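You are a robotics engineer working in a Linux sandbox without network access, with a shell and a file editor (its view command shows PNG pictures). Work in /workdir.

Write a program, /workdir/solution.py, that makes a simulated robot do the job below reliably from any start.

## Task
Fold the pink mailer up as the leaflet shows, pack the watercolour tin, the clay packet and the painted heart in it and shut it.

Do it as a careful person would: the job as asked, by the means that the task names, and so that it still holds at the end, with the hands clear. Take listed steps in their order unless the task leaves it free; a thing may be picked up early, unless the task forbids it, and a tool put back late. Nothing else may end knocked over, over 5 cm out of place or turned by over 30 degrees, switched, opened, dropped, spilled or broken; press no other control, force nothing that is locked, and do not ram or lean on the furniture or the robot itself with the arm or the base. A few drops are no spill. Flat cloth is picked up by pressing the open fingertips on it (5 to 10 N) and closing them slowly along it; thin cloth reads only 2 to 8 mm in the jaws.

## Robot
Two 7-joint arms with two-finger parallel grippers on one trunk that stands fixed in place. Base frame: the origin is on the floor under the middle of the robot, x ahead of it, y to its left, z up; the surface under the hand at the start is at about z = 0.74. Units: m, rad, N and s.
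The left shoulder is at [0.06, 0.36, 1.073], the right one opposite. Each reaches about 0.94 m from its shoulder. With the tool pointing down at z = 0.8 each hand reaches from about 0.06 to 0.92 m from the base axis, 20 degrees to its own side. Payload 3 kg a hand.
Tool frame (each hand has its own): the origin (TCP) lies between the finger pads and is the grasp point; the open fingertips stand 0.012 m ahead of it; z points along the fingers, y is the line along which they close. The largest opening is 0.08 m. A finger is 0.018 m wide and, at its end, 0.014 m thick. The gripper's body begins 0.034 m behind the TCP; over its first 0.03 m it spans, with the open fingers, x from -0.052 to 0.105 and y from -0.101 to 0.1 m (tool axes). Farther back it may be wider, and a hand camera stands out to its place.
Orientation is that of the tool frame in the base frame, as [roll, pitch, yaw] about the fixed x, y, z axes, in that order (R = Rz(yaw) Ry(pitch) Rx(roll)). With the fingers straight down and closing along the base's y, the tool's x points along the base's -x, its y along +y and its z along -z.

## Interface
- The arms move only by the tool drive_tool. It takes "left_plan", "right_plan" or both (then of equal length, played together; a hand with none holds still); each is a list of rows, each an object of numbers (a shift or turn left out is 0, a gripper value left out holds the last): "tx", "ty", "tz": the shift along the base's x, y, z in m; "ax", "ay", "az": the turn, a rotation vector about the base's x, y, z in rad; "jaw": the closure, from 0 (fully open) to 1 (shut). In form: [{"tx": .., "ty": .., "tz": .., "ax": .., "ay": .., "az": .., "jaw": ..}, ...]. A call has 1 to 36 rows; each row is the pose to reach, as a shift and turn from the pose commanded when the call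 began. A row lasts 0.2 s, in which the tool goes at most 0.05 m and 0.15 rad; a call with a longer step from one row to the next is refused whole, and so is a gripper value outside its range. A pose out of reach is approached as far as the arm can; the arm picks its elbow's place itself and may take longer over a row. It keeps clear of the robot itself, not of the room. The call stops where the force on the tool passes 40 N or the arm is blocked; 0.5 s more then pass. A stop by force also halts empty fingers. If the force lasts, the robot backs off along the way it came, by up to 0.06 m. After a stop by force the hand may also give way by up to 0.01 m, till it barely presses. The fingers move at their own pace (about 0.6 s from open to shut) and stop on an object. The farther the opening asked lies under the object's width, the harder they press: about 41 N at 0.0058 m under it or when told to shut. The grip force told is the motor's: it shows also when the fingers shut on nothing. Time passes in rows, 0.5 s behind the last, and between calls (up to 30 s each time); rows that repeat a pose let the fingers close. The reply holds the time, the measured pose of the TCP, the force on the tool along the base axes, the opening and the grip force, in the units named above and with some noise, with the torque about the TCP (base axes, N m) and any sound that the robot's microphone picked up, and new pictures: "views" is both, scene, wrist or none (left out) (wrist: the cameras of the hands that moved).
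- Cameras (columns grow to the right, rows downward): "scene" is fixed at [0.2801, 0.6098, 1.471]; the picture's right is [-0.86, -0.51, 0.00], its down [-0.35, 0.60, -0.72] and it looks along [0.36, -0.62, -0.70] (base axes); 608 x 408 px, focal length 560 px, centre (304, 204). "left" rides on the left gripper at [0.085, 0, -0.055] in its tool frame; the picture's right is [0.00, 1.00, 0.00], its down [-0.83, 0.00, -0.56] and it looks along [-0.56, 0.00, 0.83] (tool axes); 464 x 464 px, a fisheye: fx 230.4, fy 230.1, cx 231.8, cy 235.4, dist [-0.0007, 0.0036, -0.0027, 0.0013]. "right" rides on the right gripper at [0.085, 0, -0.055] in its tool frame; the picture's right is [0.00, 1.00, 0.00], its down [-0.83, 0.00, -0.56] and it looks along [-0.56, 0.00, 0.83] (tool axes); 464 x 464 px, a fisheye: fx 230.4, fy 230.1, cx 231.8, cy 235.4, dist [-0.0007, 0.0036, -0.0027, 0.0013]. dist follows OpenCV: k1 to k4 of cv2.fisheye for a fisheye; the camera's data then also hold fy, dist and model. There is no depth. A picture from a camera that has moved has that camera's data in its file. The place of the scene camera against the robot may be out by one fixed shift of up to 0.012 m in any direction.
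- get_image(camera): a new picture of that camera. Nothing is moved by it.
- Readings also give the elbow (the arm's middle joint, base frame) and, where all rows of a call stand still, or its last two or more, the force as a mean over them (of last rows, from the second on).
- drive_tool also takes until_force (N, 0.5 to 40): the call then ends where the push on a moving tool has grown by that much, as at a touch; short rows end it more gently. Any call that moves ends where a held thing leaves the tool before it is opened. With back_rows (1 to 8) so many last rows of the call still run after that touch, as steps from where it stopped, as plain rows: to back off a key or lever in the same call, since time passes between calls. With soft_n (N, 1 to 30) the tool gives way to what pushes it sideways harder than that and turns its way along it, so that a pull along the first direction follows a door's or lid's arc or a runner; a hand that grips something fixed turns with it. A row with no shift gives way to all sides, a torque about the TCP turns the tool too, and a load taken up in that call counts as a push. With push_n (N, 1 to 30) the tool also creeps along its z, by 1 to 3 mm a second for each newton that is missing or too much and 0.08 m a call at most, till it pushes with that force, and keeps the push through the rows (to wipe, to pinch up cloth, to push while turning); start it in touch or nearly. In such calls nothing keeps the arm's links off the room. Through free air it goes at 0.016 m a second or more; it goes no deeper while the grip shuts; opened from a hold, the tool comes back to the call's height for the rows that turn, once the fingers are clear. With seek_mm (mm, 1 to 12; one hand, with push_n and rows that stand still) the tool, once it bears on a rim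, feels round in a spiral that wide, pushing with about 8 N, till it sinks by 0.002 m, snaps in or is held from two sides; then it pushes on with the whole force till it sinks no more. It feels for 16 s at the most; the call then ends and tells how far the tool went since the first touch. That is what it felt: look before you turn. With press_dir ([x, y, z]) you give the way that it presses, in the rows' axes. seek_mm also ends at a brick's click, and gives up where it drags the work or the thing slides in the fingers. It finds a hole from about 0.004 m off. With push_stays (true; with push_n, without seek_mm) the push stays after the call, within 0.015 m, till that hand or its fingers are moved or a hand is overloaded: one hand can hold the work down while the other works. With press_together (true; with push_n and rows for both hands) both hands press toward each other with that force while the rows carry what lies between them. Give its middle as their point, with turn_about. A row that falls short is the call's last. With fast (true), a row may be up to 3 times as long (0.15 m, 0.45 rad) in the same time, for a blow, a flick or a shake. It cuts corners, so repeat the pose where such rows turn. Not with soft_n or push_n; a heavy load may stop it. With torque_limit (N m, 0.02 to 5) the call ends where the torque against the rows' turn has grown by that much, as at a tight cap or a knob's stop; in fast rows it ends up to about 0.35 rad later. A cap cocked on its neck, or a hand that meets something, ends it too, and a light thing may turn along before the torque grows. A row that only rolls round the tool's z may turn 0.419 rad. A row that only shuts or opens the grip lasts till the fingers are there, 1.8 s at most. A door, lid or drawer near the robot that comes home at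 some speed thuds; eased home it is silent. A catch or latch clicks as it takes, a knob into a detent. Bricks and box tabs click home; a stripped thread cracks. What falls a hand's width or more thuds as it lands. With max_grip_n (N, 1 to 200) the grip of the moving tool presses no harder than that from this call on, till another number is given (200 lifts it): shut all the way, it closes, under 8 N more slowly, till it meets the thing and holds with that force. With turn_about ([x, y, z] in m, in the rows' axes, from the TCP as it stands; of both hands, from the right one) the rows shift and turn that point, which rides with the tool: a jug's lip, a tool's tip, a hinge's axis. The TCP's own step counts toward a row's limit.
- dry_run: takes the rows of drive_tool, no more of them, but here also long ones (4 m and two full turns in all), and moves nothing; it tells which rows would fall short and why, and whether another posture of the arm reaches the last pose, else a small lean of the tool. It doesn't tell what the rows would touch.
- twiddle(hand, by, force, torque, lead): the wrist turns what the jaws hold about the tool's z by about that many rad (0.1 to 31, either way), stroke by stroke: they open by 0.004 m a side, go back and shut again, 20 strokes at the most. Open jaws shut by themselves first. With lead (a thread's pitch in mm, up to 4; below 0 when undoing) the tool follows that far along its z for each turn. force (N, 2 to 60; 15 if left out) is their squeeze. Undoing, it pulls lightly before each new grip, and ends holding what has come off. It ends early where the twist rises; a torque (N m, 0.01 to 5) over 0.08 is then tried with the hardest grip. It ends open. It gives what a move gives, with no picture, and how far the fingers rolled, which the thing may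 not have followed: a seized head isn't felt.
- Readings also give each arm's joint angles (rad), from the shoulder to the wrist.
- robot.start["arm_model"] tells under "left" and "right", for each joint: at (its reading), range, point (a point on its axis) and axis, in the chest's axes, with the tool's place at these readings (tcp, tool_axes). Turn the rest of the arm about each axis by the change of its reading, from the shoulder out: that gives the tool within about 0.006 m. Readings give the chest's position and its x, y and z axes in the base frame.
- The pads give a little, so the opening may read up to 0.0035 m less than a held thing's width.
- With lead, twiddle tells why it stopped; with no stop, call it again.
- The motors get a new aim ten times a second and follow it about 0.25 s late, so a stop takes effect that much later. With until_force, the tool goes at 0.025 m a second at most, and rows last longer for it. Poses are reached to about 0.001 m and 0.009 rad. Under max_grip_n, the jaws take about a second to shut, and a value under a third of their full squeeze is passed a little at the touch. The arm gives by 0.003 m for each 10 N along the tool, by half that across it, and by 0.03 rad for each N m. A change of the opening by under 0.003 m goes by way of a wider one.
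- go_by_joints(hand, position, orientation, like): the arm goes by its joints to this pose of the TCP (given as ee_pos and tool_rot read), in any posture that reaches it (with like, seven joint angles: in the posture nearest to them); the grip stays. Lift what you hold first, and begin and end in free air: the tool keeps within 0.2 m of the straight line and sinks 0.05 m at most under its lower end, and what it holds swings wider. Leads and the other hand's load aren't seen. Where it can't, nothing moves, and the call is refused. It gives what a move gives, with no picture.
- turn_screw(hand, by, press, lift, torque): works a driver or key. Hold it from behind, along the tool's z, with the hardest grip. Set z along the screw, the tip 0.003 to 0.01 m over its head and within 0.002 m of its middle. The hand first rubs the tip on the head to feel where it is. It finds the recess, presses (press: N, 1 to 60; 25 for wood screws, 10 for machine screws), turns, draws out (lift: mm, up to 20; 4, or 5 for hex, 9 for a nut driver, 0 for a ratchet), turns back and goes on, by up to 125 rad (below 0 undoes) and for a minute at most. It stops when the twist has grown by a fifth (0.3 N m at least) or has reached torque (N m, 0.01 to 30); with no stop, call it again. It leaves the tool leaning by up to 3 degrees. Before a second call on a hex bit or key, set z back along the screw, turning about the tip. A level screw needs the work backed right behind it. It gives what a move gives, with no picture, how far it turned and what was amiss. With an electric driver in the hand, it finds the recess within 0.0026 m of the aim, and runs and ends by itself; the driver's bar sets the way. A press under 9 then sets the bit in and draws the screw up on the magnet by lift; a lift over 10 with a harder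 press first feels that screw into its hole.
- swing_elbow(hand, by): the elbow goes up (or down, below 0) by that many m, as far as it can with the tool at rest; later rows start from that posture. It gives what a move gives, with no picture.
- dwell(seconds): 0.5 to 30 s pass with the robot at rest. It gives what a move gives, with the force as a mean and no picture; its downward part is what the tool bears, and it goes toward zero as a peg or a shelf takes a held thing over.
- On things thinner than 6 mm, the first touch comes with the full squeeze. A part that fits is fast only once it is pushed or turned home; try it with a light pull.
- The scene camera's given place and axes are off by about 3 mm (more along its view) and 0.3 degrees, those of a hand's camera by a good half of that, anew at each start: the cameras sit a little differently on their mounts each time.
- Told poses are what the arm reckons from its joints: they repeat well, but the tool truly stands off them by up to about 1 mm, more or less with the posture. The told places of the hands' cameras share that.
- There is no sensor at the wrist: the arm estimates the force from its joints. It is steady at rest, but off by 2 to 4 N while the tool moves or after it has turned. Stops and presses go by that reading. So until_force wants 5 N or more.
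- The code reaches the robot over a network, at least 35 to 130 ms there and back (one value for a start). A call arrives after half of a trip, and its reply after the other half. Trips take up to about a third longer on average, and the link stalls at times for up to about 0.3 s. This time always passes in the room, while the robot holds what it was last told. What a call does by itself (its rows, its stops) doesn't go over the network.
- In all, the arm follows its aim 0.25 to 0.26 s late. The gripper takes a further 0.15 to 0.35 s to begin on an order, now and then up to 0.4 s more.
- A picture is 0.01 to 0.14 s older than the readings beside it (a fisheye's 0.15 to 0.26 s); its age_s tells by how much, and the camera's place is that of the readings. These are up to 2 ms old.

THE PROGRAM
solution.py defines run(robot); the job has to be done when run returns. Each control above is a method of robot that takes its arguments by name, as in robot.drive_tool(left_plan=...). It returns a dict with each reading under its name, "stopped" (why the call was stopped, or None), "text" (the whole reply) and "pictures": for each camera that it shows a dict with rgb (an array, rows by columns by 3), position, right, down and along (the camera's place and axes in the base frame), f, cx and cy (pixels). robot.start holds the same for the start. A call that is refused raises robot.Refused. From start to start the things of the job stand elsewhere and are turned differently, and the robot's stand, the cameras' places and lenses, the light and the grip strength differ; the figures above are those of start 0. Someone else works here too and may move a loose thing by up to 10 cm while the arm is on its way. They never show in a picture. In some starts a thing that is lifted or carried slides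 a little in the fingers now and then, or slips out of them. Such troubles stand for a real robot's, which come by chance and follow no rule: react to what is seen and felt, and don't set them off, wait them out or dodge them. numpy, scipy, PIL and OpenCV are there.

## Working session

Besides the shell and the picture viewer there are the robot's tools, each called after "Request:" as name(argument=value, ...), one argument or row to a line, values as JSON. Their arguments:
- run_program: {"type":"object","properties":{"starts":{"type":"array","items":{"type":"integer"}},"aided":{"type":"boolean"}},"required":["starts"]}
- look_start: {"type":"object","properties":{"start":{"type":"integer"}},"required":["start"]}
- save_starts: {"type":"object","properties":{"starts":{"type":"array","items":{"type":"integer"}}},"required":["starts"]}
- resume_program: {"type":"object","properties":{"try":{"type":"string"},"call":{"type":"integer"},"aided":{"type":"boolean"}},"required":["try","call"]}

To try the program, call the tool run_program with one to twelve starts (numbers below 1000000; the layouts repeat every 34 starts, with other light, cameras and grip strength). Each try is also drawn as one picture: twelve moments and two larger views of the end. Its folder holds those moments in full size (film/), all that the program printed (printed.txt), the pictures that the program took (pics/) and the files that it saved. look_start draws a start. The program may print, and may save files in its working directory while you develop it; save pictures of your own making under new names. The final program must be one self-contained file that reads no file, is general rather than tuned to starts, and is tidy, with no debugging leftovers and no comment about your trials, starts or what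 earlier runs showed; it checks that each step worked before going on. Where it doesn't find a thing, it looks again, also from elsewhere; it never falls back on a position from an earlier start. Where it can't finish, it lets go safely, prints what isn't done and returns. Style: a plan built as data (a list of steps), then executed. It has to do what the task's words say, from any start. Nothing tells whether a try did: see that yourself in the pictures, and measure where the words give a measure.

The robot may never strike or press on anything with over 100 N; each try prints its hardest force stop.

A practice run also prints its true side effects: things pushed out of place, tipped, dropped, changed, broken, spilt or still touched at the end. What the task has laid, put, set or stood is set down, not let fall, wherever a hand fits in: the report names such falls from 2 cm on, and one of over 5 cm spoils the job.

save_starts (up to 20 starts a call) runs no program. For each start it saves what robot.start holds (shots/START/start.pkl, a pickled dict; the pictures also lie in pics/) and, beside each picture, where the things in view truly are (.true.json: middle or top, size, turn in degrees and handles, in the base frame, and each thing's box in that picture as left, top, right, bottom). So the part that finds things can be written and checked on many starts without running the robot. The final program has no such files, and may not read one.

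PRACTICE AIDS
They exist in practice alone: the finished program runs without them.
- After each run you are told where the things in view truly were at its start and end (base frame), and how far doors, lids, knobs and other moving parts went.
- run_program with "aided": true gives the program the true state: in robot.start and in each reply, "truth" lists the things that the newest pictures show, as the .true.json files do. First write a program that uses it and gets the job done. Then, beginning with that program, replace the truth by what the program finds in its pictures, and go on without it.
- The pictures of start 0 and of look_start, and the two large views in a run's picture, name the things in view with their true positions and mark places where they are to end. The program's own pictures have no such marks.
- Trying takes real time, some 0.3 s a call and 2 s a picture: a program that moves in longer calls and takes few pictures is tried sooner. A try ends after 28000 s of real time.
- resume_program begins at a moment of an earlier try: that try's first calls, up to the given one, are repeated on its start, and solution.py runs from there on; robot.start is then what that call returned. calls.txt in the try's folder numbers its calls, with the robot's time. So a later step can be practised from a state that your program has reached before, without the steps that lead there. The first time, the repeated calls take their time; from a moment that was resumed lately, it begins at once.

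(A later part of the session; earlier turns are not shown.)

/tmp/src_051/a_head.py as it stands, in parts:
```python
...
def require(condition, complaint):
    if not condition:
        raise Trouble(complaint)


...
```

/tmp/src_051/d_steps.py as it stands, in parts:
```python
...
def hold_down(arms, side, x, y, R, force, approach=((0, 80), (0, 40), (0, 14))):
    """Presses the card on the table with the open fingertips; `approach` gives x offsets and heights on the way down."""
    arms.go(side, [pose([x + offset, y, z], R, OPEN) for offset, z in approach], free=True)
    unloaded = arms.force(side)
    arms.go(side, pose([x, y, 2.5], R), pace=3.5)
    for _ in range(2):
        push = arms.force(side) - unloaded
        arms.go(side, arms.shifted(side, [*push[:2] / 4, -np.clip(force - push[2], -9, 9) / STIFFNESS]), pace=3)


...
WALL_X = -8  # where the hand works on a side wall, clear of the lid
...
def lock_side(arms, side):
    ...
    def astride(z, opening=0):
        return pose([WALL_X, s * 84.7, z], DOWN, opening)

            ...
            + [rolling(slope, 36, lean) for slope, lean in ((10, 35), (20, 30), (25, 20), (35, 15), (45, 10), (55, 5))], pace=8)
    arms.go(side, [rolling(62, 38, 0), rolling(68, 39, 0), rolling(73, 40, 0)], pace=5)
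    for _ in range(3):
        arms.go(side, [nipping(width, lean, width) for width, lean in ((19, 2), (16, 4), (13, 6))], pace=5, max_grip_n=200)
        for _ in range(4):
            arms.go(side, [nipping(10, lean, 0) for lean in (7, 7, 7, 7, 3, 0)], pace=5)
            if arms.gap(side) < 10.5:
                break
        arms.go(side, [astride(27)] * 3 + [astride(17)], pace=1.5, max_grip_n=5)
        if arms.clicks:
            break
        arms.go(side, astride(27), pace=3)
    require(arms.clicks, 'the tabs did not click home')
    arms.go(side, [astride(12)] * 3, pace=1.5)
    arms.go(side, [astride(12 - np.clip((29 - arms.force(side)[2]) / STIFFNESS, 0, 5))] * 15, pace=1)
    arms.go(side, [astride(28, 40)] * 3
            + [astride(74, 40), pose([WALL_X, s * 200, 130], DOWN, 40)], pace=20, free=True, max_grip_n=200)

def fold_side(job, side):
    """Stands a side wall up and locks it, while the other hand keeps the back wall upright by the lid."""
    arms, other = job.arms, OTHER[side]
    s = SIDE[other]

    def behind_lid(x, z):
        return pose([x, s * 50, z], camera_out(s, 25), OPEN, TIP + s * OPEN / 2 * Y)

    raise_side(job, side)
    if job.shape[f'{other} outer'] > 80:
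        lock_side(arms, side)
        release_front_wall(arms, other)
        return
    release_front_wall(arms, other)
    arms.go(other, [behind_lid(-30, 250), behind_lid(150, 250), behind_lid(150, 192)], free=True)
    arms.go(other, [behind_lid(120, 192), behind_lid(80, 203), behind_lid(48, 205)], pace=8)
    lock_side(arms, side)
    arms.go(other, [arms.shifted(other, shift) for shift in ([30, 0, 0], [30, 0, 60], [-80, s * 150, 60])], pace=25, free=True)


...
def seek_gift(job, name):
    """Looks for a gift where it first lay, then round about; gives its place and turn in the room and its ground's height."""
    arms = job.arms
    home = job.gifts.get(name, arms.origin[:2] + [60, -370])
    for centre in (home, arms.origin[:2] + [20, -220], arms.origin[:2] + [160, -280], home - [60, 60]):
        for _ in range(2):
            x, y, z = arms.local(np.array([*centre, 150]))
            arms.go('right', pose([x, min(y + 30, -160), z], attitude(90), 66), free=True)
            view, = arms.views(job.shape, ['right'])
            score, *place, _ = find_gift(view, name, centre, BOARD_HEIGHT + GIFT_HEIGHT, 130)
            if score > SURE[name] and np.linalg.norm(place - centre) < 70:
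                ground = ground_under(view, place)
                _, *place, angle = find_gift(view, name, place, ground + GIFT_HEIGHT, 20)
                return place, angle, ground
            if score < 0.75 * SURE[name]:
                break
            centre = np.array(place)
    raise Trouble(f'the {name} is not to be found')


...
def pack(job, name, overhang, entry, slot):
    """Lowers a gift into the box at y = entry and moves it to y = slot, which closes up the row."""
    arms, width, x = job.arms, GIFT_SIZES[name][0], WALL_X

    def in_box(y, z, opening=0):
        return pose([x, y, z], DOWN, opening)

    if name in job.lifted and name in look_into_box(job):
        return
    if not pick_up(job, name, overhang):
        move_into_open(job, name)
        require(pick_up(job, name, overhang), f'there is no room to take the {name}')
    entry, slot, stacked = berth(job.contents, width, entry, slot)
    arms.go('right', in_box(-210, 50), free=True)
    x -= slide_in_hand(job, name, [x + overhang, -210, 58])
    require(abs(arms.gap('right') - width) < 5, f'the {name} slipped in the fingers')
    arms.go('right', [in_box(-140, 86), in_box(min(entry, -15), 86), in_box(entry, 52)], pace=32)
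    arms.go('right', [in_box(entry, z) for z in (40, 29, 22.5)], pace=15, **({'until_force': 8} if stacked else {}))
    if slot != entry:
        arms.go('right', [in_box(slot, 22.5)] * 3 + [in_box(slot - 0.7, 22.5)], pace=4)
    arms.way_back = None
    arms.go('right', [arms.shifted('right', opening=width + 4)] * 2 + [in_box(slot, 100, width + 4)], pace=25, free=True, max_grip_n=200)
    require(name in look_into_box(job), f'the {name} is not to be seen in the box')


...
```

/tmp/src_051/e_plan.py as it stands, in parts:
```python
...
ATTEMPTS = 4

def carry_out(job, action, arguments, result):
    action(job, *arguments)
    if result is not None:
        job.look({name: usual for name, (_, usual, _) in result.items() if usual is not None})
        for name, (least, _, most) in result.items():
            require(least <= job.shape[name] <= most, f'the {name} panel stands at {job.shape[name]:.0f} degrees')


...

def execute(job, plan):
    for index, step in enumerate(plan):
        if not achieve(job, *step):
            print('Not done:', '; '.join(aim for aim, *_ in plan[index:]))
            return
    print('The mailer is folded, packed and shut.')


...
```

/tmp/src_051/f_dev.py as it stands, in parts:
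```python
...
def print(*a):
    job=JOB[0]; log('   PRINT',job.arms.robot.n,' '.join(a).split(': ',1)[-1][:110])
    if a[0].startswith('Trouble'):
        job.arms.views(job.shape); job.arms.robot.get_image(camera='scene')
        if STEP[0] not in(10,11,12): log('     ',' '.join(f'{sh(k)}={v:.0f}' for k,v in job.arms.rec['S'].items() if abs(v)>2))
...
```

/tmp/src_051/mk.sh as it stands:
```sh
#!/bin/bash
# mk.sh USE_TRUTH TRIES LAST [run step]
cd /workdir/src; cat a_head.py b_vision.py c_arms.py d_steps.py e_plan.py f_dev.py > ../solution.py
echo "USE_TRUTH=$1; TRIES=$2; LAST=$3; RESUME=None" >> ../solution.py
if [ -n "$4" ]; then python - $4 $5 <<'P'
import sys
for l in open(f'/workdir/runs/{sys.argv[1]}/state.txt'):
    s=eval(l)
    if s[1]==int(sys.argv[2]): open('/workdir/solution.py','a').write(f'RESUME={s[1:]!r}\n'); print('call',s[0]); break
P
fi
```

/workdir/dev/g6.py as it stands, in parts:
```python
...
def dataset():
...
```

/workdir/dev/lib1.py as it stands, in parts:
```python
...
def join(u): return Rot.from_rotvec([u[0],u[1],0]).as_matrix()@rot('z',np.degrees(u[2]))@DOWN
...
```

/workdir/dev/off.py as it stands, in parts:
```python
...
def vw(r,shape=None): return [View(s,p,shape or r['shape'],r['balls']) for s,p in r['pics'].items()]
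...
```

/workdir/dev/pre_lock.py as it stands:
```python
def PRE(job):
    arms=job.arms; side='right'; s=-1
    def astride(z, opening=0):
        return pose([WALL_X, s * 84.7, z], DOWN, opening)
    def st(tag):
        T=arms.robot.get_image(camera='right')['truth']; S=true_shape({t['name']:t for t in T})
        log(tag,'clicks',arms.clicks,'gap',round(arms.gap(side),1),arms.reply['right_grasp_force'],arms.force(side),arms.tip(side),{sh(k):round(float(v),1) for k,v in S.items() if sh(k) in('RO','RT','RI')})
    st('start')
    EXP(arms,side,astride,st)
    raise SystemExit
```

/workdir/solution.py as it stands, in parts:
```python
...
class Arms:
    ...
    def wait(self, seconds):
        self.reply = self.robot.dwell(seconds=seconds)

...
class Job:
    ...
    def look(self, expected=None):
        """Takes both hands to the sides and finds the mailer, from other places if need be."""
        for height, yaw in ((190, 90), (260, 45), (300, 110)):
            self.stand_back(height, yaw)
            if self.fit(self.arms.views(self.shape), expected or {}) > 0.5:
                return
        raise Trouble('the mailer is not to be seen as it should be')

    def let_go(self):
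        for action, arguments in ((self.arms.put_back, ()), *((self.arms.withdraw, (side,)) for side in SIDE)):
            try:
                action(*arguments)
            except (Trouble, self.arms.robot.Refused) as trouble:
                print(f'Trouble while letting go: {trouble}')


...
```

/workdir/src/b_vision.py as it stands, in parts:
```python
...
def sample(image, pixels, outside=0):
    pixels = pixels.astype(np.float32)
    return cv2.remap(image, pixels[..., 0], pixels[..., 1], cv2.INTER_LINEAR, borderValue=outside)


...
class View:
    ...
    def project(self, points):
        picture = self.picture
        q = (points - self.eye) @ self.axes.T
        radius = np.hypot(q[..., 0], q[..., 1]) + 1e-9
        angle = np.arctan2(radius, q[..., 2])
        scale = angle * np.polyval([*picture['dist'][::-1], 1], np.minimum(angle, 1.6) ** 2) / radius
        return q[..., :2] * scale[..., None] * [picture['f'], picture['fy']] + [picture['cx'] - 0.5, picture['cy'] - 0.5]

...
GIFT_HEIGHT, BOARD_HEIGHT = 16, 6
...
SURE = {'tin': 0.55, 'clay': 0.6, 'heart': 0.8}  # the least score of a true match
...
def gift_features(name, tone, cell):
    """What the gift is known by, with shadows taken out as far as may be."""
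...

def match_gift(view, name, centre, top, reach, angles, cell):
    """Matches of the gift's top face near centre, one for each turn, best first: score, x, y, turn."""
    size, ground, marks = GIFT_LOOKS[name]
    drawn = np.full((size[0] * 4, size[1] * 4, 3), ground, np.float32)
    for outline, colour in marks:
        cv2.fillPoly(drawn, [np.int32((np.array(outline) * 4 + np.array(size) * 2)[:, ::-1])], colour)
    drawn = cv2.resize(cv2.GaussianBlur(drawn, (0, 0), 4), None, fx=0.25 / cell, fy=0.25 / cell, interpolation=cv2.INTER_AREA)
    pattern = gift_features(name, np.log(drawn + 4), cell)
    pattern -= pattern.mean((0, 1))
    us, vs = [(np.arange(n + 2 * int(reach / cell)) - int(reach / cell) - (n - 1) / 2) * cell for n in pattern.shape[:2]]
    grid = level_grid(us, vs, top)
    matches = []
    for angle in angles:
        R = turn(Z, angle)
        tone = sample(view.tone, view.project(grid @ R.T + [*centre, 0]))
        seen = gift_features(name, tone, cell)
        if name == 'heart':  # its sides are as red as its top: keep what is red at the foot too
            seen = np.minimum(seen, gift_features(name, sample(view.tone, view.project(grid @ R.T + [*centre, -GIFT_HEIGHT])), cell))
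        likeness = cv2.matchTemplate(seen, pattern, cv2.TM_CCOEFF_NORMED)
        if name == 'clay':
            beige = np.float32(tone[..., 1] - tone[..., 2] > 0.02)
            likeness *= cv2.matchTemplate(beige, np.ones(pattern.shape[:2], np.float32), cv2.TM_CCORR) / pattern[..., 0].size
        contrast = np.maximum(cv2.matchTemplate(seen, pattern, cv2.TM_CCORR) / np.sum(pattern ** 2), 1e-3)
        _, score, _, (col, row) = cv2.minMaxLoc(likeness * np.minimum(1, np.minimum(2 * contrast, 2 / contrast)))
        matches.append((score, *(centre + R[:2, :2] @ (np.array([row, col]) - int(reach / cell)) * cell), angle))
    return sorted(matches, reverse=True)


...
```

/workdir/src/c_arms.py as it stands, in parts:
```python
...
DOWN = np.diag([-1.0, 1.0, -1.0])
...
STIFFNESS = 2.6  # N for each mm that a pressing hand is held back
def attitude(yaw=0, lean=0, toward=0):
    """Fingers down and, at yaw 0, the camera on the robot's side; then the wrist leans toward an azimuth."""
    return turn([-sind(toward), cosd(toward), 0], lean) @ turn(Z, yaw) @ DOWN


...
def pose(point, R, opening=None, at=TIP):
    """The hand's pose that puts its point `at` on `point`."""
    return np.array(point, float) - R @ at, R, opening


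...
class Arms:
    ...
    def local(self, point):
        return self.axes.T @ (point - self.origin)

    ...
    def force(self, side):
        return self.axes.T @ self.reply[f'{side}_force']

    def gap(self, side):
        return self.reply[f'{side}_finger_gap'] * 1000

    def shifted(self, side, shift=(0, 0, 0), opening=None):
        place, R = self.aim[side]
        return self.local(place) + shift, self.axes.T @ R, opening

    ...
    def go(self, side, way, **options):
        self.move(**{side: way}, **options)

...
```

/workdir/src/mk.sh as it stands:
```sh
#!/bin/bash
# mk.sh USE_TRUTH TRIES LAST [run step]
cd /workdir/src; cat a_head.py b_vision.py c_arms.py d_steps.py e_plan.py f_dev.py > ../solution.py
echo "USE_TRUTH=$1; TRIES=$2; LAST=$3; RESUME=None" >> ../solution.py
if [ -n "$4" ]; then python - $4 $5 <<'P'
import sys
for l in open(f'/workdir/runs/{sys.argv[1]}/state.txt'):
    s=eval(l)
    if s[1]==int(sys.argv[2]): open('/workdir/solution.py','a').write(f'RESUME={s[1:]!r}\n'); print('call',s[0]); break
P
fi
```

View /workdir/pics/z.png

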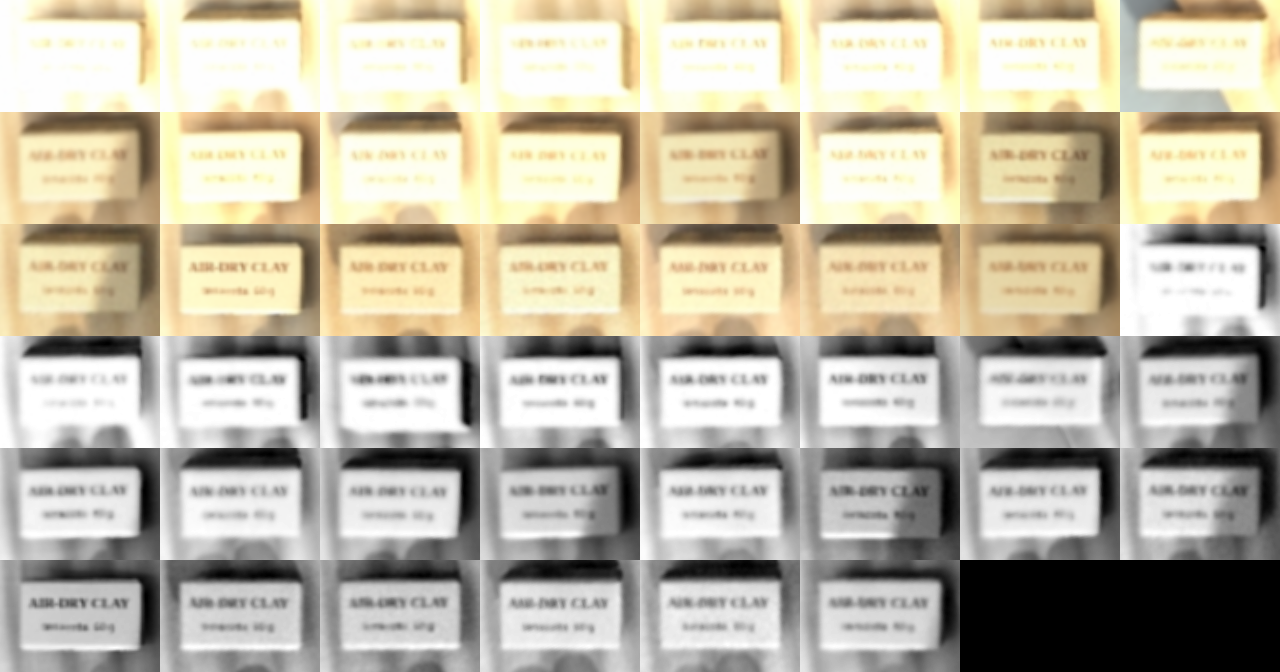

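```bash
cd /workdir; python - <<'P'
p='src/b_vision.py'; s=open(p).read()
old=s[s.index("        tone = sample(view.tone, view.project(grid @ R.T + [*centre, 0]))"):s.index("        matches.append((score")]
new='''        pixels = view.project(grid @ R.T + [*centre, 0])
        tone = sample(view.tone, pixels)
        seen = gift_features(name, tone, cell)
        if name == 'heart':  # its sides are as red as its top: keep what is red at the foot too
            seen = np.minimum(seen, gift_features(name, sample(view.tone, view.project(grid @ R.T + [*centre, -GIFT_HEIGHT])), cell))
        scores = likeness(seen, pattern)
        if name == 'clay':  # it is beige, or bleached by the sun so that only faint print is left
            faded = likeness(seen[..., 1:], pattern[..., 1:], faintest=0.06) * share_of(sample(view.legible, pixels, 1) < 0.5, pattern)
            scores = np.maximum(scores * share_of(tone[..., 1] - tone[..., 2] > 0.02, pattern), faded)
        _, score, _, (col, row) = cv2.minMaxLoc(scores)
'''
s=s.replace(old,new)
s=s.replace('''def match_gift(''','''def likeness(seen, pattern, faintest=0.5):
    """The correlation with the pattern at each place, marked down where the contrast is far off."""
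    contrast = np.maximum(cv2.matchTemplate(seen, pattern, cv2.TM_CCORR) / np.sum(pattern ** 2), 1e-3)
    return cv2.matchTemplate(seen, pattern, cv2.TM_CCOEFF_NORMED) * np.minimum(1, np.minimum(contrast / faintest, 2 / contrast))


def share_of(mask, pattern):
    window = np.ones(pattern.shape[:2], np.float32)
    return cv2.matchTemplate(np.float32(mask), window / window.size, cv2.TM_CCORR)


def match_gift(''')
open(p,'w').write(s)
P
cat > dev/g7.py <<'P'
from g6 import *
from multiprocessing import Pool
cv2.setNumThreads(1)
def one(d):
    tag,r,c,p,t,close=d; v,=vw(r); name='clay'
    rough=match_gift(v,name,c,22,130,range(-180,180,8),1.5)
    fine=lambda L:[match_gift(v,name,(x,y),22,4,np.arange(-6,7,1.5)+a,0.5)[0] for _,x,y,a in L]
    d=lambda m:np.linalg.norm(np.array(m[1:3])-p[:2])
    good=[m for m in fine(rough[:5]) if d(m)<7]; bad=[m for m in fine([m for m in rough if d(m)>14][:4]) if d(m)>7]
    return (round(max(good)[0],2) if good else 0, round(max(bad)[0],2) if bad else 0, tag, 'close'*close)
if __name__=='__main__':
    R=Pool(2).map(one,dataset())
    print(len(R),'lowest true',sorted(R)[:14],'\nhighest false',sorted(R,key=lambda r:-r[1])[:10])
P
cd dev; time python g7.py
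```

```text
102 lowest true [(0.65, 0.49, '113/186', ''), (0.74, 0.49, '113/210', ''), (0.77, 0.49, '106/186', ''), (0.78, 0.43, '103/229', ''), (0.79, 0.42, '134/212', ''), (0.79, 0.48, '134/187', ''), (0.79, 0.53, '106/186', ''), (0.8, 0.5, '106/207', ''), (0.8, 0.61, '103/232', ''), (0.81, 0.39, '130/225', 'close'), (0.82, 0.48, '100/189', ''), (0.82, 0.51, '100/233', ''), (0.83, 0.42, '116/259', ''), (0.84, 0.46, '109/236', '')] 
highest false [(0.85, 0.79, '129/223', ''), (0.91, 0.7, '129/238', ''), (0.89, 0.67, '129/195', ''), (0.87, 0.67, '129/235', ''), (0.88, 0.63, '125/196', ''), (0.84, 0.62, '133/216', ''), (0.8, 0.61, '103/232', ''), (0.88, 0.6, '106/210', ''), (0.91, 0.59, '129/220', ''), (0.9, 0.58, '102/211', '')]
real	3m6.164s
user	4m10.391s
sys	0m1.651s
```

```bash
cd /workdir; sed -n '/^10 pack/,/^13/p' runs/051_start132/log.txt | cut -c1-200; n=$(grep "^12 pack" runs/051_start132/log.txt | sed 's/.*call=\([0-9]*\).*/\1/'); awk -v n=$n '$1>=n&&$1<=n+20' runs/051_start132/q.txt | sed 's/ Q .*//; s/\[.*|//'
```

```text
10 pack the watercolour tin call=189 t=400.6
   tin=0.97 e1
   held 0.91 2
   box tin:1..44 @1,23,11
   fit q=0.96 1s x=522.7(+0.2) y=183.6(+0.6) floor=-0.2(+0.4) 
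11 pack the clay packet call=214 t=434.2
   clay=0.85 e1
   MOVED 227 clay packet [-76.  54.  36.]
   held 0.77 3
   box tin:26..69 clay:-11..25 @2,7,11
   fit q=0.96 2s x=522.6(+0.1) y=183.4(+0.4) floor=-0.4(+0.2) 
12 pack the painted heart call=239 t=468.0
   heart=0.99 e2
   MOVED 252 painted heart [-2. 44. 36.]
   held 0.93 -0
   box tin:27..70 clay:-11..26 heart:-51..-11 @-7,-30,11
   fit q=0.99 1s x=522.6(+0.1) y=183.8(+0.8) floor=-0.4(+0.2) 
13 fold the tuck flap call=264 t=500.5
240 seek_gift:934 t=469.9  [519.1 -40.9 161.6] F[-1  1  2] g66.0
241 views:552 t=471.0  [518.9 -40.7 161.5] F[0 1 1] g66.0
243 pick_up:984 t=473.9  [517.  -69.3  62.4] F[-1  2  0] g66.0
244 views:552 t=474.9  [517.  -69.5  62.2] F[0 1 0] g66.0
246 close_on:963 t=476.9  [517.5 -70.7  39.5] F[-2  2  0] g51.0
247 close_on:964 t=478.1  [517.4 -69.8  26.3] F[ 2 -2  1] g51.0
248 close_on:968 t=479.3  [517.2 -69.9  26.3] F[ 2 -3  1] g39.1
249 pick_up:991 t=480.3  [517.1 -69.9  62. ] F[2 0 1] g39.1
250 pack:1063 t=483.5  [513.4 -26.4  62. ] F[ 5 -1  0] g39.1
251 views:552 t=484.6  [513.3 -26.3  61.8] F[ 4 -2  0] g39.1
253 pack:1066 t=487.1  [514.7 153.4  64.1] F[ 4 -1  1] g39.1
254 pack:1067 t=488.3  [514.7 153.   34.5] F[6 0 1] g39.1
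255 pack:1071 t=490.1  [514.3 152.5 111.6] F[ 6 -1  0] g42.8
256 look_into_box:1018 t=491.6  [532.3 184.1 112.4] F[ 6 -1  0] g79.9
257 views:552 t=492.8  [532.3 184.2 112.6] F[ 5 -1  0] g79.9
259 look_into_box:1021 t=494.3  [513.2  12.7 141.5] F[4 1 1] g79.9
```

```bash
cd /workdir; python - <<'P'
p='src/b_vision.py'; s=open(p).read()
s=s.replace("pattern), faded)","pattern), 0.85 * faded)"); open(p,'w').write(s)
p='src/d_steps.py'; s=open(p).read()
old=s[s.index("        arms.go(side, [astride(27)] * 3 + [astride(17)]"):s.index("def fold_side(")]
new='''        require(arms.gap(side) > 7, 'the wall is not between the fingers')
        arms.go(side, [astride(27)] * 3 + [astride(17)], pace=1.5, max_grip_n=5)
        for rows in (3, 3, 12):
            arms.go(side, [arms.shifted(side, -Z * np.clip((29 - arms.force(side)[2]) / STIFFNESS, 0, 5))] * rows, pace=1.5)
        if arms.clicks:
            break
        arms.go(side, astride(25), pace=3)
    arms.go(side, [astride(28, 40)] * 3, pace=20, max_grip_n=200)
    require(arms.clicks, 'the tabs did not click home')
    arms.go(side, [astride(74, 40), pose([WALL_X, s * 200, 130], DOWN)], pace=20, free=True)


'''
s=s.replace(old,new)
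s=s.replace('''        for _ in range(2):
            x, y, z = arms.local(np.array([*centre, 150]))
            arms.go('right', pose([x, min(y + 30, -160), z], attitude(90), 66), free=True)
''','''        for height in (150, 100):
            x, y, z = arms.local(np.array([*centre, height]))
            arms.go('right', pose([x, min(y + 30, -195), z], attitude(90), 66), free=True)
''')
s=s.replace('''            if score < 0.75 * SURE[name]:
                break
            centre = np.array(place)
''','''            if score > 0.85 * SURE[name]:
                centre = np.array(place)
''')
s=s.replace('''    arms.go('right', [arms.shifted('right', opening=width + 4)] * 2 + [in_box(slot, 100, width + 4)], pace=25, free=True, max_grip_n=200)
''','''    arms.go('right', [arms.shifted('right', opening=width + 4)] * 3, max_grip_n=200)
    arms.go('right', in_box(slot, 100, width + 4), pace=25, free=True)
''')
open(p,'w').write(s)
P
src/mk.sh 0 1 8 051_start107 7
```

```text
call 130
```

Request:
resume_program(
  try="051_start107",
  call=130,
  aided=true,
)

```text
start 107: the program ran to its end; ended at 389 s after 58 calls; force stops 0; side effects: none; picture: runs/055_start107/film.png
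truly, at the start (base frame, m): pink mailer middle [0.608, 0.107, 0.741], turned -88.0 degrees; watercolour tin middle [0.735, -0.303, 0.754], turned -81.0 degrees; pink mailer inside top [0.612, 0.107, 0.743], turned -88.0 degrees; clay packet middle [0.65, -0.31, 0.754], turned -90.0 degrees; painted heart middle [0.565, -0.317, 0.754], turned -75.0 degrees; pink mailer left outer wall middle [0.605, 0.227, 0.741], turned to -0.0 degrees (shut 90.0, open 0.0); pink mailer left back ear middle [0.689, 0.218, 0.741], turned to 0.0 degrees (shut 90.0, open 0.0); pink mailer back wall middle [0.694, 0.109, 0.741], turned to -0.0 degrees (shut 90.0, open 0.0); pink mailer left wall top middle [0.604, 0.262, 0.741], turned to 0.0 degrees (shut 90.0, open 0.0); pink mailer left front ear middle [0.521, 0.213, 0.741], turned to -0.0 degrees (shut 90.0, open 0.0); pink mailer front wall middle [0.523, 0.104, 0.741], turned to 0.0 degrees (shut 90.0, open 0.0); pink mailer left inner wall middle [0.603, 0.296, 0.741], turned to 0.0 degrees (shut 90.0, open 0.0); gift board middle [0.65, -0.31, 0.743], turned -85.0 degrees; pink mailer left lid wing middle [0.775, 0.212, 0.741], turned to 0.0 degrees (shut 90.0, open 0.0); pink mailer lid middle [0.778, 0.112, 0.741], turned to -0.0 degrees (shut 90.0, open 0.0); pink mailer right back ear middle [0.696, 0.001, 0.741], turned to 0.0 degrees (shut 90.0, open 0.0)
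truly, at the end (base frame, m): pink mailer middle [0.57, 0.117, 0.741], turned -89.0 degrees; clay packet middle [0.65, -0.31, 0.754], turned -90.0 degrees; painted heart middle [0.565, -0.317, 0.754], turned -75.0 degrees; pink mailer right lid wing middle [0.636, 0.018, 0.857], turned to 0.0 degrees (shut 90.0, open 0.0); pink mailer left lid wing middle [0.632, 0.218, 0.857], turned to 0.1 degrees (shut 90.0, open 0.0); pink mailer right wall top middle [0.572, 0.032, 0.805], turned to 89.0 degrees (shut 90.0, open 0.0); pink mailer left wall top middle [0.569, 0.202, 0.805], turned to 89.9 degrees (shut 90.0, open 0.0); pink mailer right outer wall middle [0.572, 0.028, 0.773], turned to 89.5 degrees (shut 90.0, open 0.0); pink mailer left outer wall middle [0.569, 0.206, 0.773], turned to 89.5 degrees (shut 90.0, open 0.0); pink mailer right front ear middle [0.54, 0.031, 0.773], turned to 89.4 degrees (shut 90.0, open 0.0); pink mailer left front ear middle [0.537, 0.202, 0.773], turned to 89.4 degrees (shut 90.0, open 0.0); pink mailer right inner wall middle [0.571, 0.036, 0.774], turned to 90.3 degrees (shut 90.0, open 0.0); pink mailer left inner wall middle [0.569, 0.198, 0.774], turned to 89.4 degrees (shut 90.0, open 0.0); pink mailer right back ear middle [0.605, 0.032, 0.774], turned to 89.4 degrees (shut 90.0, open 0.0); pink mailer left back ear middle [0.602, 0.203, 0.774], turned to 89.4 degrees (shut 90.0, open 0.0); pink mailer tuck flap middle [0.64, 0.118, 0.936], turned to 1.3 degrees (shut 90.0, open 0.0)
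truly, parts that move: pink mailer left outer wall turns from 90 (shut) to 0 (open) degrees: -0 at the start, -0.1 to 90.4 on the way, 89.5 at the end; pink mailer left back ear turns from 90 (shut) to 0 (open) degrees: 0 at the start, -1.3 to 125.8 on the way, 89.4 at the end; pink mailer back wall turns from 90 (shut) to 0 (open) degrees: -0 at the start, -0 to 91.1 on the way, 84.6 at the end; pink mailer left wall top turns from 90 (shut) to 0 (open) degrees: 0 at the start, -0.5 to 93.5 on the way, 89.9 at the end; pink mailer left front ear turns from 90 (shut) to 0 (open) degrees: -0 at the start, -6.2 to 128.6 on the way, 89.4 at the end; pink mailer front wall turns from 90 (shut) to 0 (open) degrees: 0 at the start, 0 to 139.1 on the way, 86.9 at the end; pink mailer left inner wall turns from 90 (shut) to 0 (open) degrees: 0 at the start, 0 to 107.7 on the way, 89.4 at the end; pink mailer left lid wing turns from 90 (shut) to 0 (open) degrees: 0 at the start, 0 to 0.1 on the way, 0.1 at the end
```

```bash
cd /workdir; cat runs/055*/log.txt; grep lock_side runs/055*/q.txt | sed 's/ Q .*//'
```

```text
7 fold and lock the right wall call=1 t=260.9
   !! 18 lock_side 880 ['stopped in row 3 (right hand): the held thing left the tool; the commanded pose is now the measured one']
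   !! 20 lock_side 886 ['heard: click, click']
   fit q=0.90 1s x=568.8(+0.3) y=117.6(+0.1) floor=1.4(-0.3) front=84 back=89 RFE=88/89 RBE=88 RO=88/90 RT=91/89 RI=90/90
8 fold and lock the left wall call=31 t=328.6
   !! 47 lock_side 886 ['heard: click, click']
   fit q=0.88 1s x=569.0(-1.5) y=118.2(+1.2) floor=0.6(-0.5) front=88 back=82 LFE=90/89 LBE=90 LO=86/90 LT=91/90 LI=90/89
   PRINT 58 The mailer is folded, packed and shut.
END 388.2
16 lock_side:876 t=301.2 [576.6 171.6 215.3] F[0 1 1] g80.0 | [560.2  40.2  47.4] F[0 3 4] g31.5
17 lock_side:878 t=302.6 [576.7 171.4 215.4] F[0 0 1] g80.0 | [560.6  37.7  41.1] F[2 2 6] g21.7
18 lock_side:880 t=304.3 [576.8 171.4 215.3] F[0 0 1] g80.0 | [560.2  31.6  40.3] F[2 1 2] g16.3
19 lock_side:882 t=306.1 [576.6 171.3 215.3] F[0 1 1] g80.0 | [560.7  32.1  40.3] F[-2  1  5] g9.0
20 lock_side:886 t=308.7 [576.7 171.4 215.4] F[0 1 0] g80.0 | [561.2  32.7  33. ] F[1 0 8] g9.5
21 lock_side:888 t=310.5 [576.4 171.3 215.6] F[0 1 1] g80.0 | [561.5  32.8  32.7] F[-4 -3 19] g9.5
22 lock_side:888 t=312.1 [576.3 171.3 215.7] F[0 0 0] g80.0 | [561.4  33.1  31.8] F[-6 -5 25] g9.7
23 lock_side:888 t=315.4 [576.2 171.3 215.7] F[0 1 1] g80.0 | [561.8  33.1  31.7] F[-7 -4 28] g9.5
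24 lock_side:892 t=316.8 [576.7 171.4 215.3] F[0 1 0] g80.0 | [560.5  32.1  40.3] F[0 0 2] g39.5
25 lock_side:894 t=319.4 [576.8 171.5 215.3] F[0 1 1] g80.0 | [559.9 -82.9 141.8] F[1 0 2] g39.5
43 lock_side:876 t=360.8 [559.8 193.8  47.4] F[ 0 -1  2] g30.5 | [513.4  56.2  57.3] F[3 1 0] g2.7
44 lock_side:878 t=362.1 [559.4 196.6  40.2] F[-1  1  5] g21.3 | [513.2  56.1  57.3] F[1 0 2] g2.7
45 lock_side:880 t=363.9 [559.5 201.   41.1] F[-1 -1  6] g14.5 | [513.3  56.5  57.3] F[-1  0  2] g2.7
46 lock_side:882 t=365.7 [559.2 202.2  40.5] F[ 0 -1  4] g9.0 | [513.4  56.3  57.3] F[0 2 3] g2.7
47 lock_side:886 t=368.3 [559.6 202.   32.5] F[-3  0 11] g9.5 | [513.3  56.2  57.3] F[ 1 -1  2] g2.7
48 lock_side:888 t=370.1 [559.7 202.2  31.9] F[-4  2 21] g9.5 | [513.2  56.2  57.3] F[1 0 3] g2.7
49 lock_side:888 t=371.7 [559.8 202.2  31.5] F[-7  3 26] g9.5 | [513.2  56.1  57.3] F[3 0 0] g2.7
50 lock_side:888 t=374.8 [560.1 202.1  31.4] F[-9  3 30] g9.5 | [513.2  56.1  57.3] F[ 2 -1 -1] g2.7
51 lock_side:892 t=376.2 [559.2 202.1  38.7] F[-1  0 -1] g39.5 | [513.1  56.3  57.3] F[1 0 0] g2.7
52 lock_side:894 t=378.8 [555.8 317.6 140.9] F[-1  0 -1] g39.5 | [513.3  56.2  57.3] F[ 1 -2  2] g2.7
```

```bash
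cd /workdir; src/mk.sh 0 1 7 051_start107 7; cat dev/pre_lock.py >> solution.py; cat >> solution.py <<'P'
def EXP(arms,side,astride,st):
    arms.go(side, [astride(27)] * 3 + [astride(17)], pace=1.5, max_grip_n=5); st('17')
    for rows in (3, 3, 12):
        arms.go(side, [arms.shifted(side, -Z * np.clip((29 - arms.force(side)[2]) / STIFFNESS, 0, 5))] * rows, pace=1.5); st('more')
    arms.go(side, [astride(28, 40)] * 3, pace=20, max_grip_n=200)
    arms.go(side, [astride(74, 40), pose([WALL_X, -120, 130], DOWN)], pace=20, free=True); arms.wait(5); st('free')
P
```

```text
call 130
```

Request:
resume_program(
  try="051_start107",
  call=148,
  aided=true,
)

```text
start 107: the program ran to its end; ended at 325 s after 14 calls; force stops 0; side effects: none; picture: runs/056_start107/film.png
truly, at the start (base frame, m): pink mailer middle [0.608, 0.107, 0.741], turned -88.0 degrees; watercolour tin middle [0.735, -0.303, 0.754], turned -81.0 degrees; pink mailer inside top [0.612, 0.107, 0.743], turned -88.0 degrees; clay packet middle [0.65, -0.31, 0.754], turned -90.0 degrees; painted heart middle [0.565, -0.317, 0.754], turned -75.0 degrees; pink mailer left outer wall middle [0.605, 0.227, 0.741], turned to -0.0 degrees (shut 90.0, open 0.0); pink mailer left back ear middle [0.689, 0.218, 0.741], turned to 0.0 degrees (shut 90.0, open 0.0); pink mailer back wall middle [0.694, 0.109, 0.741], turned to -0.0 degrees (shut 90.0, open 0.0); pink mailer left wall top middle [0.604, 0.262, 0.741], turned to 0.0 degrees (shut 90.0, open 0.0); pink mailer left front ear middle [0.521, 0.213, 0.741], turned to -0.0 degrees (shut 90.0, open 0.0); pink mailer front wall middle [0.523, 0.104, 0.741], turned to 0.0 degrees (shut 90.0, open 0.0); pink mailer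 left inner wall middle [0.603, 0.296, 0.741], turned to 0.0 degrees (shut 90.0, open 0.0); gift board middle [0.65, -0.31, 0.743], turned -85.0 degrees; pink mailer left lid wing middle [0.775, 0.212, 0.741], turned to 0.0 degrees (shut 90.0, open 0.0); pink mailer lid middle [0.778, 0.112, 0.741], turned to -0.0 degrees (shut 90.0, open 0.0); pink mailer right back ear middle [0.696, 0.001, 0.741], turned to 0.0 degrees (shut 90.0, open 0.0)
truly, at the end (base frame, m): pink mailer middle [0.569, 0.116, 0.741], turned -90.0 degrees; watercolour tin middle [0.735, -0.303, 0.754], turned -81.0 degrees; pink mailer inside top [0.573, 0.116, 0.743], turned -90.0 degrees; clay packet middle [0.65, -0.31, 0.754], turned -90.0 degrees; painted heart middle [0.565, -0.317, 0.754], turned -75.0 degrees; pink mailer right lid wing middle [0.619, 0.016, 0.857], turned to -0.2 degrees (shut 90.0, open 0.0); pink mailer tuck flap middle [0.615, 0.116, 0.937], turned to 1.3 degrees (shut 90.0, open 0.0); pink mailer right wall top middle [0.569, 0.031, 0.805], turned to 80.8 degrees (shut 90.0, open 0.0); pink mailer right outer wall middle [0.569, 0.028, 0.773], turned to 89.6 degrees (shut 90.0, open 0.0); pink mailer right inner wall middle [0.569, 0.035, 0.775], turned to 98.4 degrees (shut 90.0, open 0.0); pink mailer right front ear middle [0.536, 0.031, 0.774], turned to 89.4 degrees (shut 90.0, open 0.0); pink mailer left lid wing middle [0.62, 0.216, 0.857], turned to 0.1 degrees (shut 90.0, open 0.0); pink mailer lid middle [0.62, 0.116, 0.857], turned to 1.5 degrees (shut 90.0, open 0.0); pink mailer right back ear middle [0.598, 0.031, 0.771], turned to 89.5 degrees (shut 90.0, open 0.0); pink mailer front wall middle [0.512, 0.116, 0.773], turned to 84.9 degrees (shut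 90.0, open 0.0); pink mailer back wall middle [0.622, 0.116, 0.773], turned to 91.0 degrees (shut 90.0, open 0.0)
truly, parts that move: pink mailer left outer wall turns from 90 (shut) to 0 (open) degrees: -0 at the start, -0 to 5.6 on the way, 0.1 at the end; pink mailer left back ear turns from 90 (shut) to 0 (open) degrees: 0 at the start, 0 to 73.9 on the way, 73.8 at the end; pink mailer back wall turns from 90 (shut) to 0 (open) degrees: -0 at the start, -0 to 91 on the way, 91 at the end; pink mailer left wall top turns from 90 (shut) to 0 (open) degrees: 0 at the start, -0.3 to 0.6 on the way, 0.6 at the end; pink mailer left front ear turns from 90 (shut) to 0 (open) degrees: -0 at the start, -0 to 75.5 on the way, 75.1 at the end; pink mailer front wall turns from 90 (shut) to 0 (open) degrees: 0 at the start, 0 to 86.9 on the way, 84.9 at the end; pink mailer left inner wall turns from 90 (shut) to 0 (open) degrees: 0 at the start, 0 to 0.4 on the way, 0.4 at the end; pink mailer left lid wing turns from 90 (shut) to 0 (open) degrees: 0 at the start, 0 to 0.1 on the way, 0.1 at the end
```

```bash
cd /workdir; cat runs/056*/log.txt
```

```text
start clicks 0 gap 8.8 35.9 [1.3 0.8 0.5] [ -7.6 -84.7  27.1] {'RI': 121.7, 'RO': 90.5, 'RT': 57.7}
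17 clicks 0 gap 9.2 5.9 [-1.7 -1.2 13. ] [ -7.7 -84.8  23.1] {'RO': 90.4, 'RI': 119.4, 'RT': 59.9}
more clicks 0 gap 9.5 6.6 [-5.6 -4.6 22.3] [ -7.2 -84.7  22.3] {'RO': 90.1, 'RI': 111.9, 'RT': 67.6}
   !! 7 EXP 1356 ['heard: click, click']
more clicks 2 gap 9.5 7.3 [-5.9 -5.3 24.2] [ -7.  -84.7  20.7] {'RO': 89.7, 'RI': 99.3, 'RT': 81.0}
more clicks 2 gap 9.5 6.7 [-5.5 -5.9 27.9] [ -6.7 -84.4  20.6] {'RO': 89.8, 'RI': 98.6, 'RT': 81.7}
free clicks 2 gap 40.5 0.0 [0.5 0.7 2.1] [  -8.4 -120.1  129.6] {'RT': 80.8, 'RO': 89.6, 'RI': 98.4}
```

```bash
cd /workdir; python - <<'P'
p='src/d_steps.py'; s=open(p).read()
s=s.replace('''        for rows in (3, 3, 12):
            arms.go(side, [arms.shifted(side, -Z * np.clip((29 - arms''','''        for force, rows in ((24, 3), (29, 3), (32, 3), (32, 12)):
            arms.go(side, [arms.shifted(side, -Z * np.clip((force - arms''')
open(p,'w').write(s)
p='src/e_plan.py'; s=open(p).read()
old=s[s.index("def carry_out("):s.index("def execute(")]
new='''def faults(job, result):
    return [f'the {name} panel stands at {job.shape[name]:.0f} degrees'
            for name, (least, _, most) in result.items() if not least <= job.shape[name] <= most]


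def carry_out(job, action, arguments, result):
    action(job, *arguments)
    if result is not None:
        job.look({name: usual for name, (_, usual, _) in result.items() if usual is not None})
        require(not faults(job, result), ', '.join(faults(job, result)))


def achieve(job, aim, action, arguments, result):
    """Carries one step out; after trouble it lets go, looks afresh and, unless the step turns out done, tries again."""
    for attempt in range(ATTEMPTS):
        try:
            if attempt and action is not survey:
                job.look({name: job.shape[name] for name in result or {}})
                if result and not faults(job, result):
                    return True
            carry_out(job, action, arguments, result)
            return True
        except (Trouble, job.arms.robot.Refused) as trouble:
            print(f'Trouble while trying to {aim}: {trouble}')
            job.let_go()
    return False


'''
s=s.replace(old,new); open(p,'w').write(s)
P
src/mk.sh 0 1 7 051_start107 7; cat dev/pre_lock.py >> solution.py; cat >> solution.py <<'P'
def EXP(arms,side,astride,st):
    arms.go(side, [astride(27)] * 3 + [astride(17)], pace=1.5, max_grip_n=5); st('17')
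    for force, rows in ((24, 3), (29, 3), (32, 3), (32, 12)):
        arms.go(side, [arms.shifted(side, -Z * np.clip((force - arms.force(side)[2]) / STIFFNESS, 0, 5))] * rows, pace=1.5); st('more')
    arms.go(side, [arms.shifted(side, opening=16)] * 8,max_grip_n=200); st('open')
    arms.go(side, [astride(28, 40)] * 3, pace=20, max_grip_n=200)
    arms.go(side, [astride(74, 40), pose([WALL_X, -120, 130], DOWN)], pace=20, free=True); arms.wait(5); st('free')
P
```

```text
call 130
```

Request:
resume_program(
  try="051_start107",
  call=148,
  aided=true,
)

```text
start 107: the program ran to its end; ended at 330 s after 18 calls; force stops 0; side effects: none; picture: runs/057_start107/film.png
truly, at the start (base frame, m): pink mailer middle [0.608, 0.107, 0.741], turned -88.0 degrees; watercolour tin middle [0.735, -0.303, 0.754], turned -81.0 degrees; pink mailer inside top [0.612, 0.107, 0.743], turned -88.0 degrees; clay packet middle [0.65, -0.31, 0.754], turned -90.0 degrees; painted heart middle [0.565, -0.317, 0.754], turned -75.0 degrees; pink mailer left outer wall middle [0.605, 0.227, 0.741], turned to -0.0 degrees (shut 90.0, open 0.0); pink mailer left back ear middle [0.689, 0.218, 0.741], turned to 0.0 degrees (shut 90.0, open 0.0); pink mailer back wall middle [0.694, 0.109, 0.741], turned to -0.0 degrees (shut 90.0, open 0.0); pink mailer left wall top middle [0.604, 0.262, 0.741], turned to 0.0 degrees (shut 90.0, open 0.0); pink mailer left front ear middle [0.521, 0.213, 0.741], turned to -0.0 degrees (shut 90.0, open 0.0); pink mailer front wall middle [0.523, 0.104, 0.741], turned to 0.0 degrees (shut 90.0, open 0.0); pink mailer left inner wall middle [0.603, 0.296, 0.741], turned to 0.0 degrees (shut 90.0, open 0.0); gift board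 middle [0.65, -0.31, 0.743], turned -85.0 degrees; pink mailer left lid wing middle [0.775, 0.212, 0.741], turned to 0.0 degrees (shut 90.0, open 0.0); pink mailer lid middle [0.778, 0.112, 0.741], turned to -0.0 degrees (shut 90.0, open 0.0); pink mailer right back ear middle [0.696, 0.001, 0.741], turned to 0.0 degrees (shut 90.0, open 0.0)
truly, at the end (base frame, m): pink mailer middle [0.569, 0.117, 0.741], turned -90.0 degrees; watercolour tin middle [0.735, -0.303, 0.754], turned -81.0 degrees; pink mailer inside top [0.573, 0.117, 0.743], turned -90.0 degrees; clay packet middle [0.65, -0.31, 0.754], turned -90.0 degrees; painted heart middle [0.565, -0.317, 0.754], turned -75.0 degrees; pink mailer right lid wing middle [0.62, 0.016, 0.857], turned to -0.2 degrees (shut 90.0, open 0.0); pink mailer tuck flap middle [0.615, 0.117, 0.937], turned to 1.3 degrees (shut 90.0, open 0.0); pink mailer right wall top middle [0.569, 0.031, 0.805], turned to 82.5 degrees (shut 90.0, open 0.0); pink mailer right outer wall middle [0.569, 0.028, 0.773], turned to 89.6 degrees (shut 90.0, open 0.0); pink mailer right inner wall middle [0.569, 0.035, 0.774], turned to 96.8 degrees (shut 90.0, open 0.0); pink mailer right front ear middle [0.536, 0.031, 0.774], turned to 89.4 degrees (shut 90.0, open 0.0); pink mailer left lid wing middle [0.62, 0.217, 0.857], turned to 0.1 degrees (shut 90.0, open 0.0); pink mailer lid middle [0.62, 0.117, 0.857], turned to 1.5 degrees (shut 90.0, open 0.0); pink mailer front wall middle [0.512, 0.117, 0.773], turned to 84.9 degrees (shut 90.0, open 0.0); pink mailer back wall middle [0.623, 0.117, 0.773], turned to 91.0 degrees (shut 90.0, open 0.0); pink mailer left back ear middle [0.6, 0.208, 0.771], turned to 73.5 degrees (shut 90.0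, open 0.0)
truly, parts that move: pink mailer left outer wall turns from 90 (shut) to 0 (open) degrees: -0 at the start, -0 to -0 on the way, -0 at the end; pink mailer left back ear turns from 90 (shut) to 0 (open) degrees: 0 at the start, 0 to 73.5 on the way, 73.5 at the end; pink mailer back wall turns from 90 (shut) to 0 (open) degrees: -0 at the start, -0 to 91.1 on the way, 91 at the end; pink mailer left wall top turns from 90 (shut) to 0 (open) degrees: 0 at the start, 0 to 0 on the way, 0 at the end; pink mailer left front ear turns from 90 (shut) to 0 (open) degrees: -0 at the start, -0 to 75.1 on the way, 75.1 at the end; pink mailer front wall turns from 90 (shut) to 0 (open) degrees: 0 at the start, 0 to 85 on the way, 84.9 at the end; pink mailer left inner wall turns from 90 (shut) to 0 (open) degrees: 0 at the start, 0 to 0 on the way, 0 at the end; pink mailer left lid wing turns from 90 (shut) to 0 (open) degrees: 0 at the start, 0 to 0.1 on the way, 0.1 at the end
```

```bash
cd /workdir; cat runs/057*/log.txt
```

```text
start clicks 0 gap 8.8 35.9 [1.3 0.8 0.5] [ -7.6 -84.7  27.1] {'RI': 121.7, 'RO': 90.5, 'RT': 57.7}
17 clicks 0 gap 9.2 5.9 [-1.7 -1.2 13. ] [ -7.7 -84.8  23.1] {'RO': 90.4, 'RI': 119.4, 'RT': 59.9}
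more clicks 0 gap 9.2 6.5 [-4.8 -4.5 20.9] [ -7.3 -84.7  22.8] {'RO': 90.3, 'RI': 116.4, 'RT': 63.1}
   !! 7 EXP 1362 ['heard: click, click']
more clicks 2 gap 9.5 6.3 [-5.  -5.4 23.3] [ -7.  -84.9  20.9] {'RO': 89.7, 'RI': 100.0, 'RT': 80.3}
more clicks 2 gap 9.5 6.8 [-5.9 -5.4 29.8] [ -6.8 -84.7  20.8] {'RO': 89.8, 'RI': 99.7, 'RT': 80.6}
more clicks 2 gap 9.7 6.8 [-6.7 -6.  31.1] [ -6.5 -84.4  20.6] {'RO': 89.9, 'RI': 97.3, 'RT': 83.1}
open clicks 2 gap 16.5 0.0 [-0.1  0.1  4.4] [ -5.9 -83.8  20.6] {'RO': 89.7, 'RI': 96.7, 'RT': 83.6}
free clicks 2 gap 40.5 0.0 [0.7 0.5 1.9] [  -8.2 -119.6  129.9] {'RT': 82.5, 'RO': 89.6, 'RI': 96.8}
```

```bash
cd /workdir; sed -i 's/((24, 3), (29, 3), (32, 3), (32, 12))/((24, 3), (29, 3), (31, 12))/' src/d_steps.py; src/mk.sh 0 1 17; cat dev/S.py
```

```text
"""Short digest of the last N tries' logs: only what is out of the ordinary."""
import sys,glob,re,os,time
runs=sorted(glob.glob('/workdir/runs/*'),key=lambda d:[int(x) for x in re.findall(r'\d+',os.path.basename(d))])
sel=[d for d in runs if os.path.basename(d).startswith(sys.argv[1] if len(sys.argv)>1 else os.path.basename(runs[-1])[:3])]
print(time.strftime('%H:%M'))
for d in sel:
    out=[];step=0;qs=[]
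    for l in open(d+'/log.txt'):
        m=re.match(r'(\d+) .* call=',l)
        if m: step=int(m[1]); continue
        l=l.strip()
        if l.startswith('fit'):
            q=float(l[6:10]); e=[abs(float(x)) for x in re.findall(r'\(([-+.\d]+)\)',l)]; qs.append(q)
            if q<.75 or e and (max(e[:2])>3 or e[2]>1): out.append(f'{step}:{l[:110]}')
            if step in(7,8): out+=re.findall(r'%sT=\d+/\d+'%'RL'[step-7],l)
            if step==17: out+=re.findall(r'lid=[\d/]+',l)
        elif l.startswith('edge') or re.match(r'box .*@',l) and len(re.findall(r'\.\.',l))==step-9 or re.match(r'held [.\d]+ -?[0-3]$',l): pass
        elif 'packed and shut' in l: out.append('OK')
        elif re.match(r"!! \d+ lock_side \d+ \['heard: click, click'\]",l): pass
        elif re.match(r'(tin|clay|heart)=',l):
            m=re.match(r'\w+=([\d.]+)(?: e(\d+))?',l)
            if '@' in l or float(m[1])<.75 or int(m[2] or 0)>(3 if step else 9): out.append(l)
        else: out.append(f'{step}:{l[:170]}')
    print(os.path.basename(d),'|',' | '.join(out))
```

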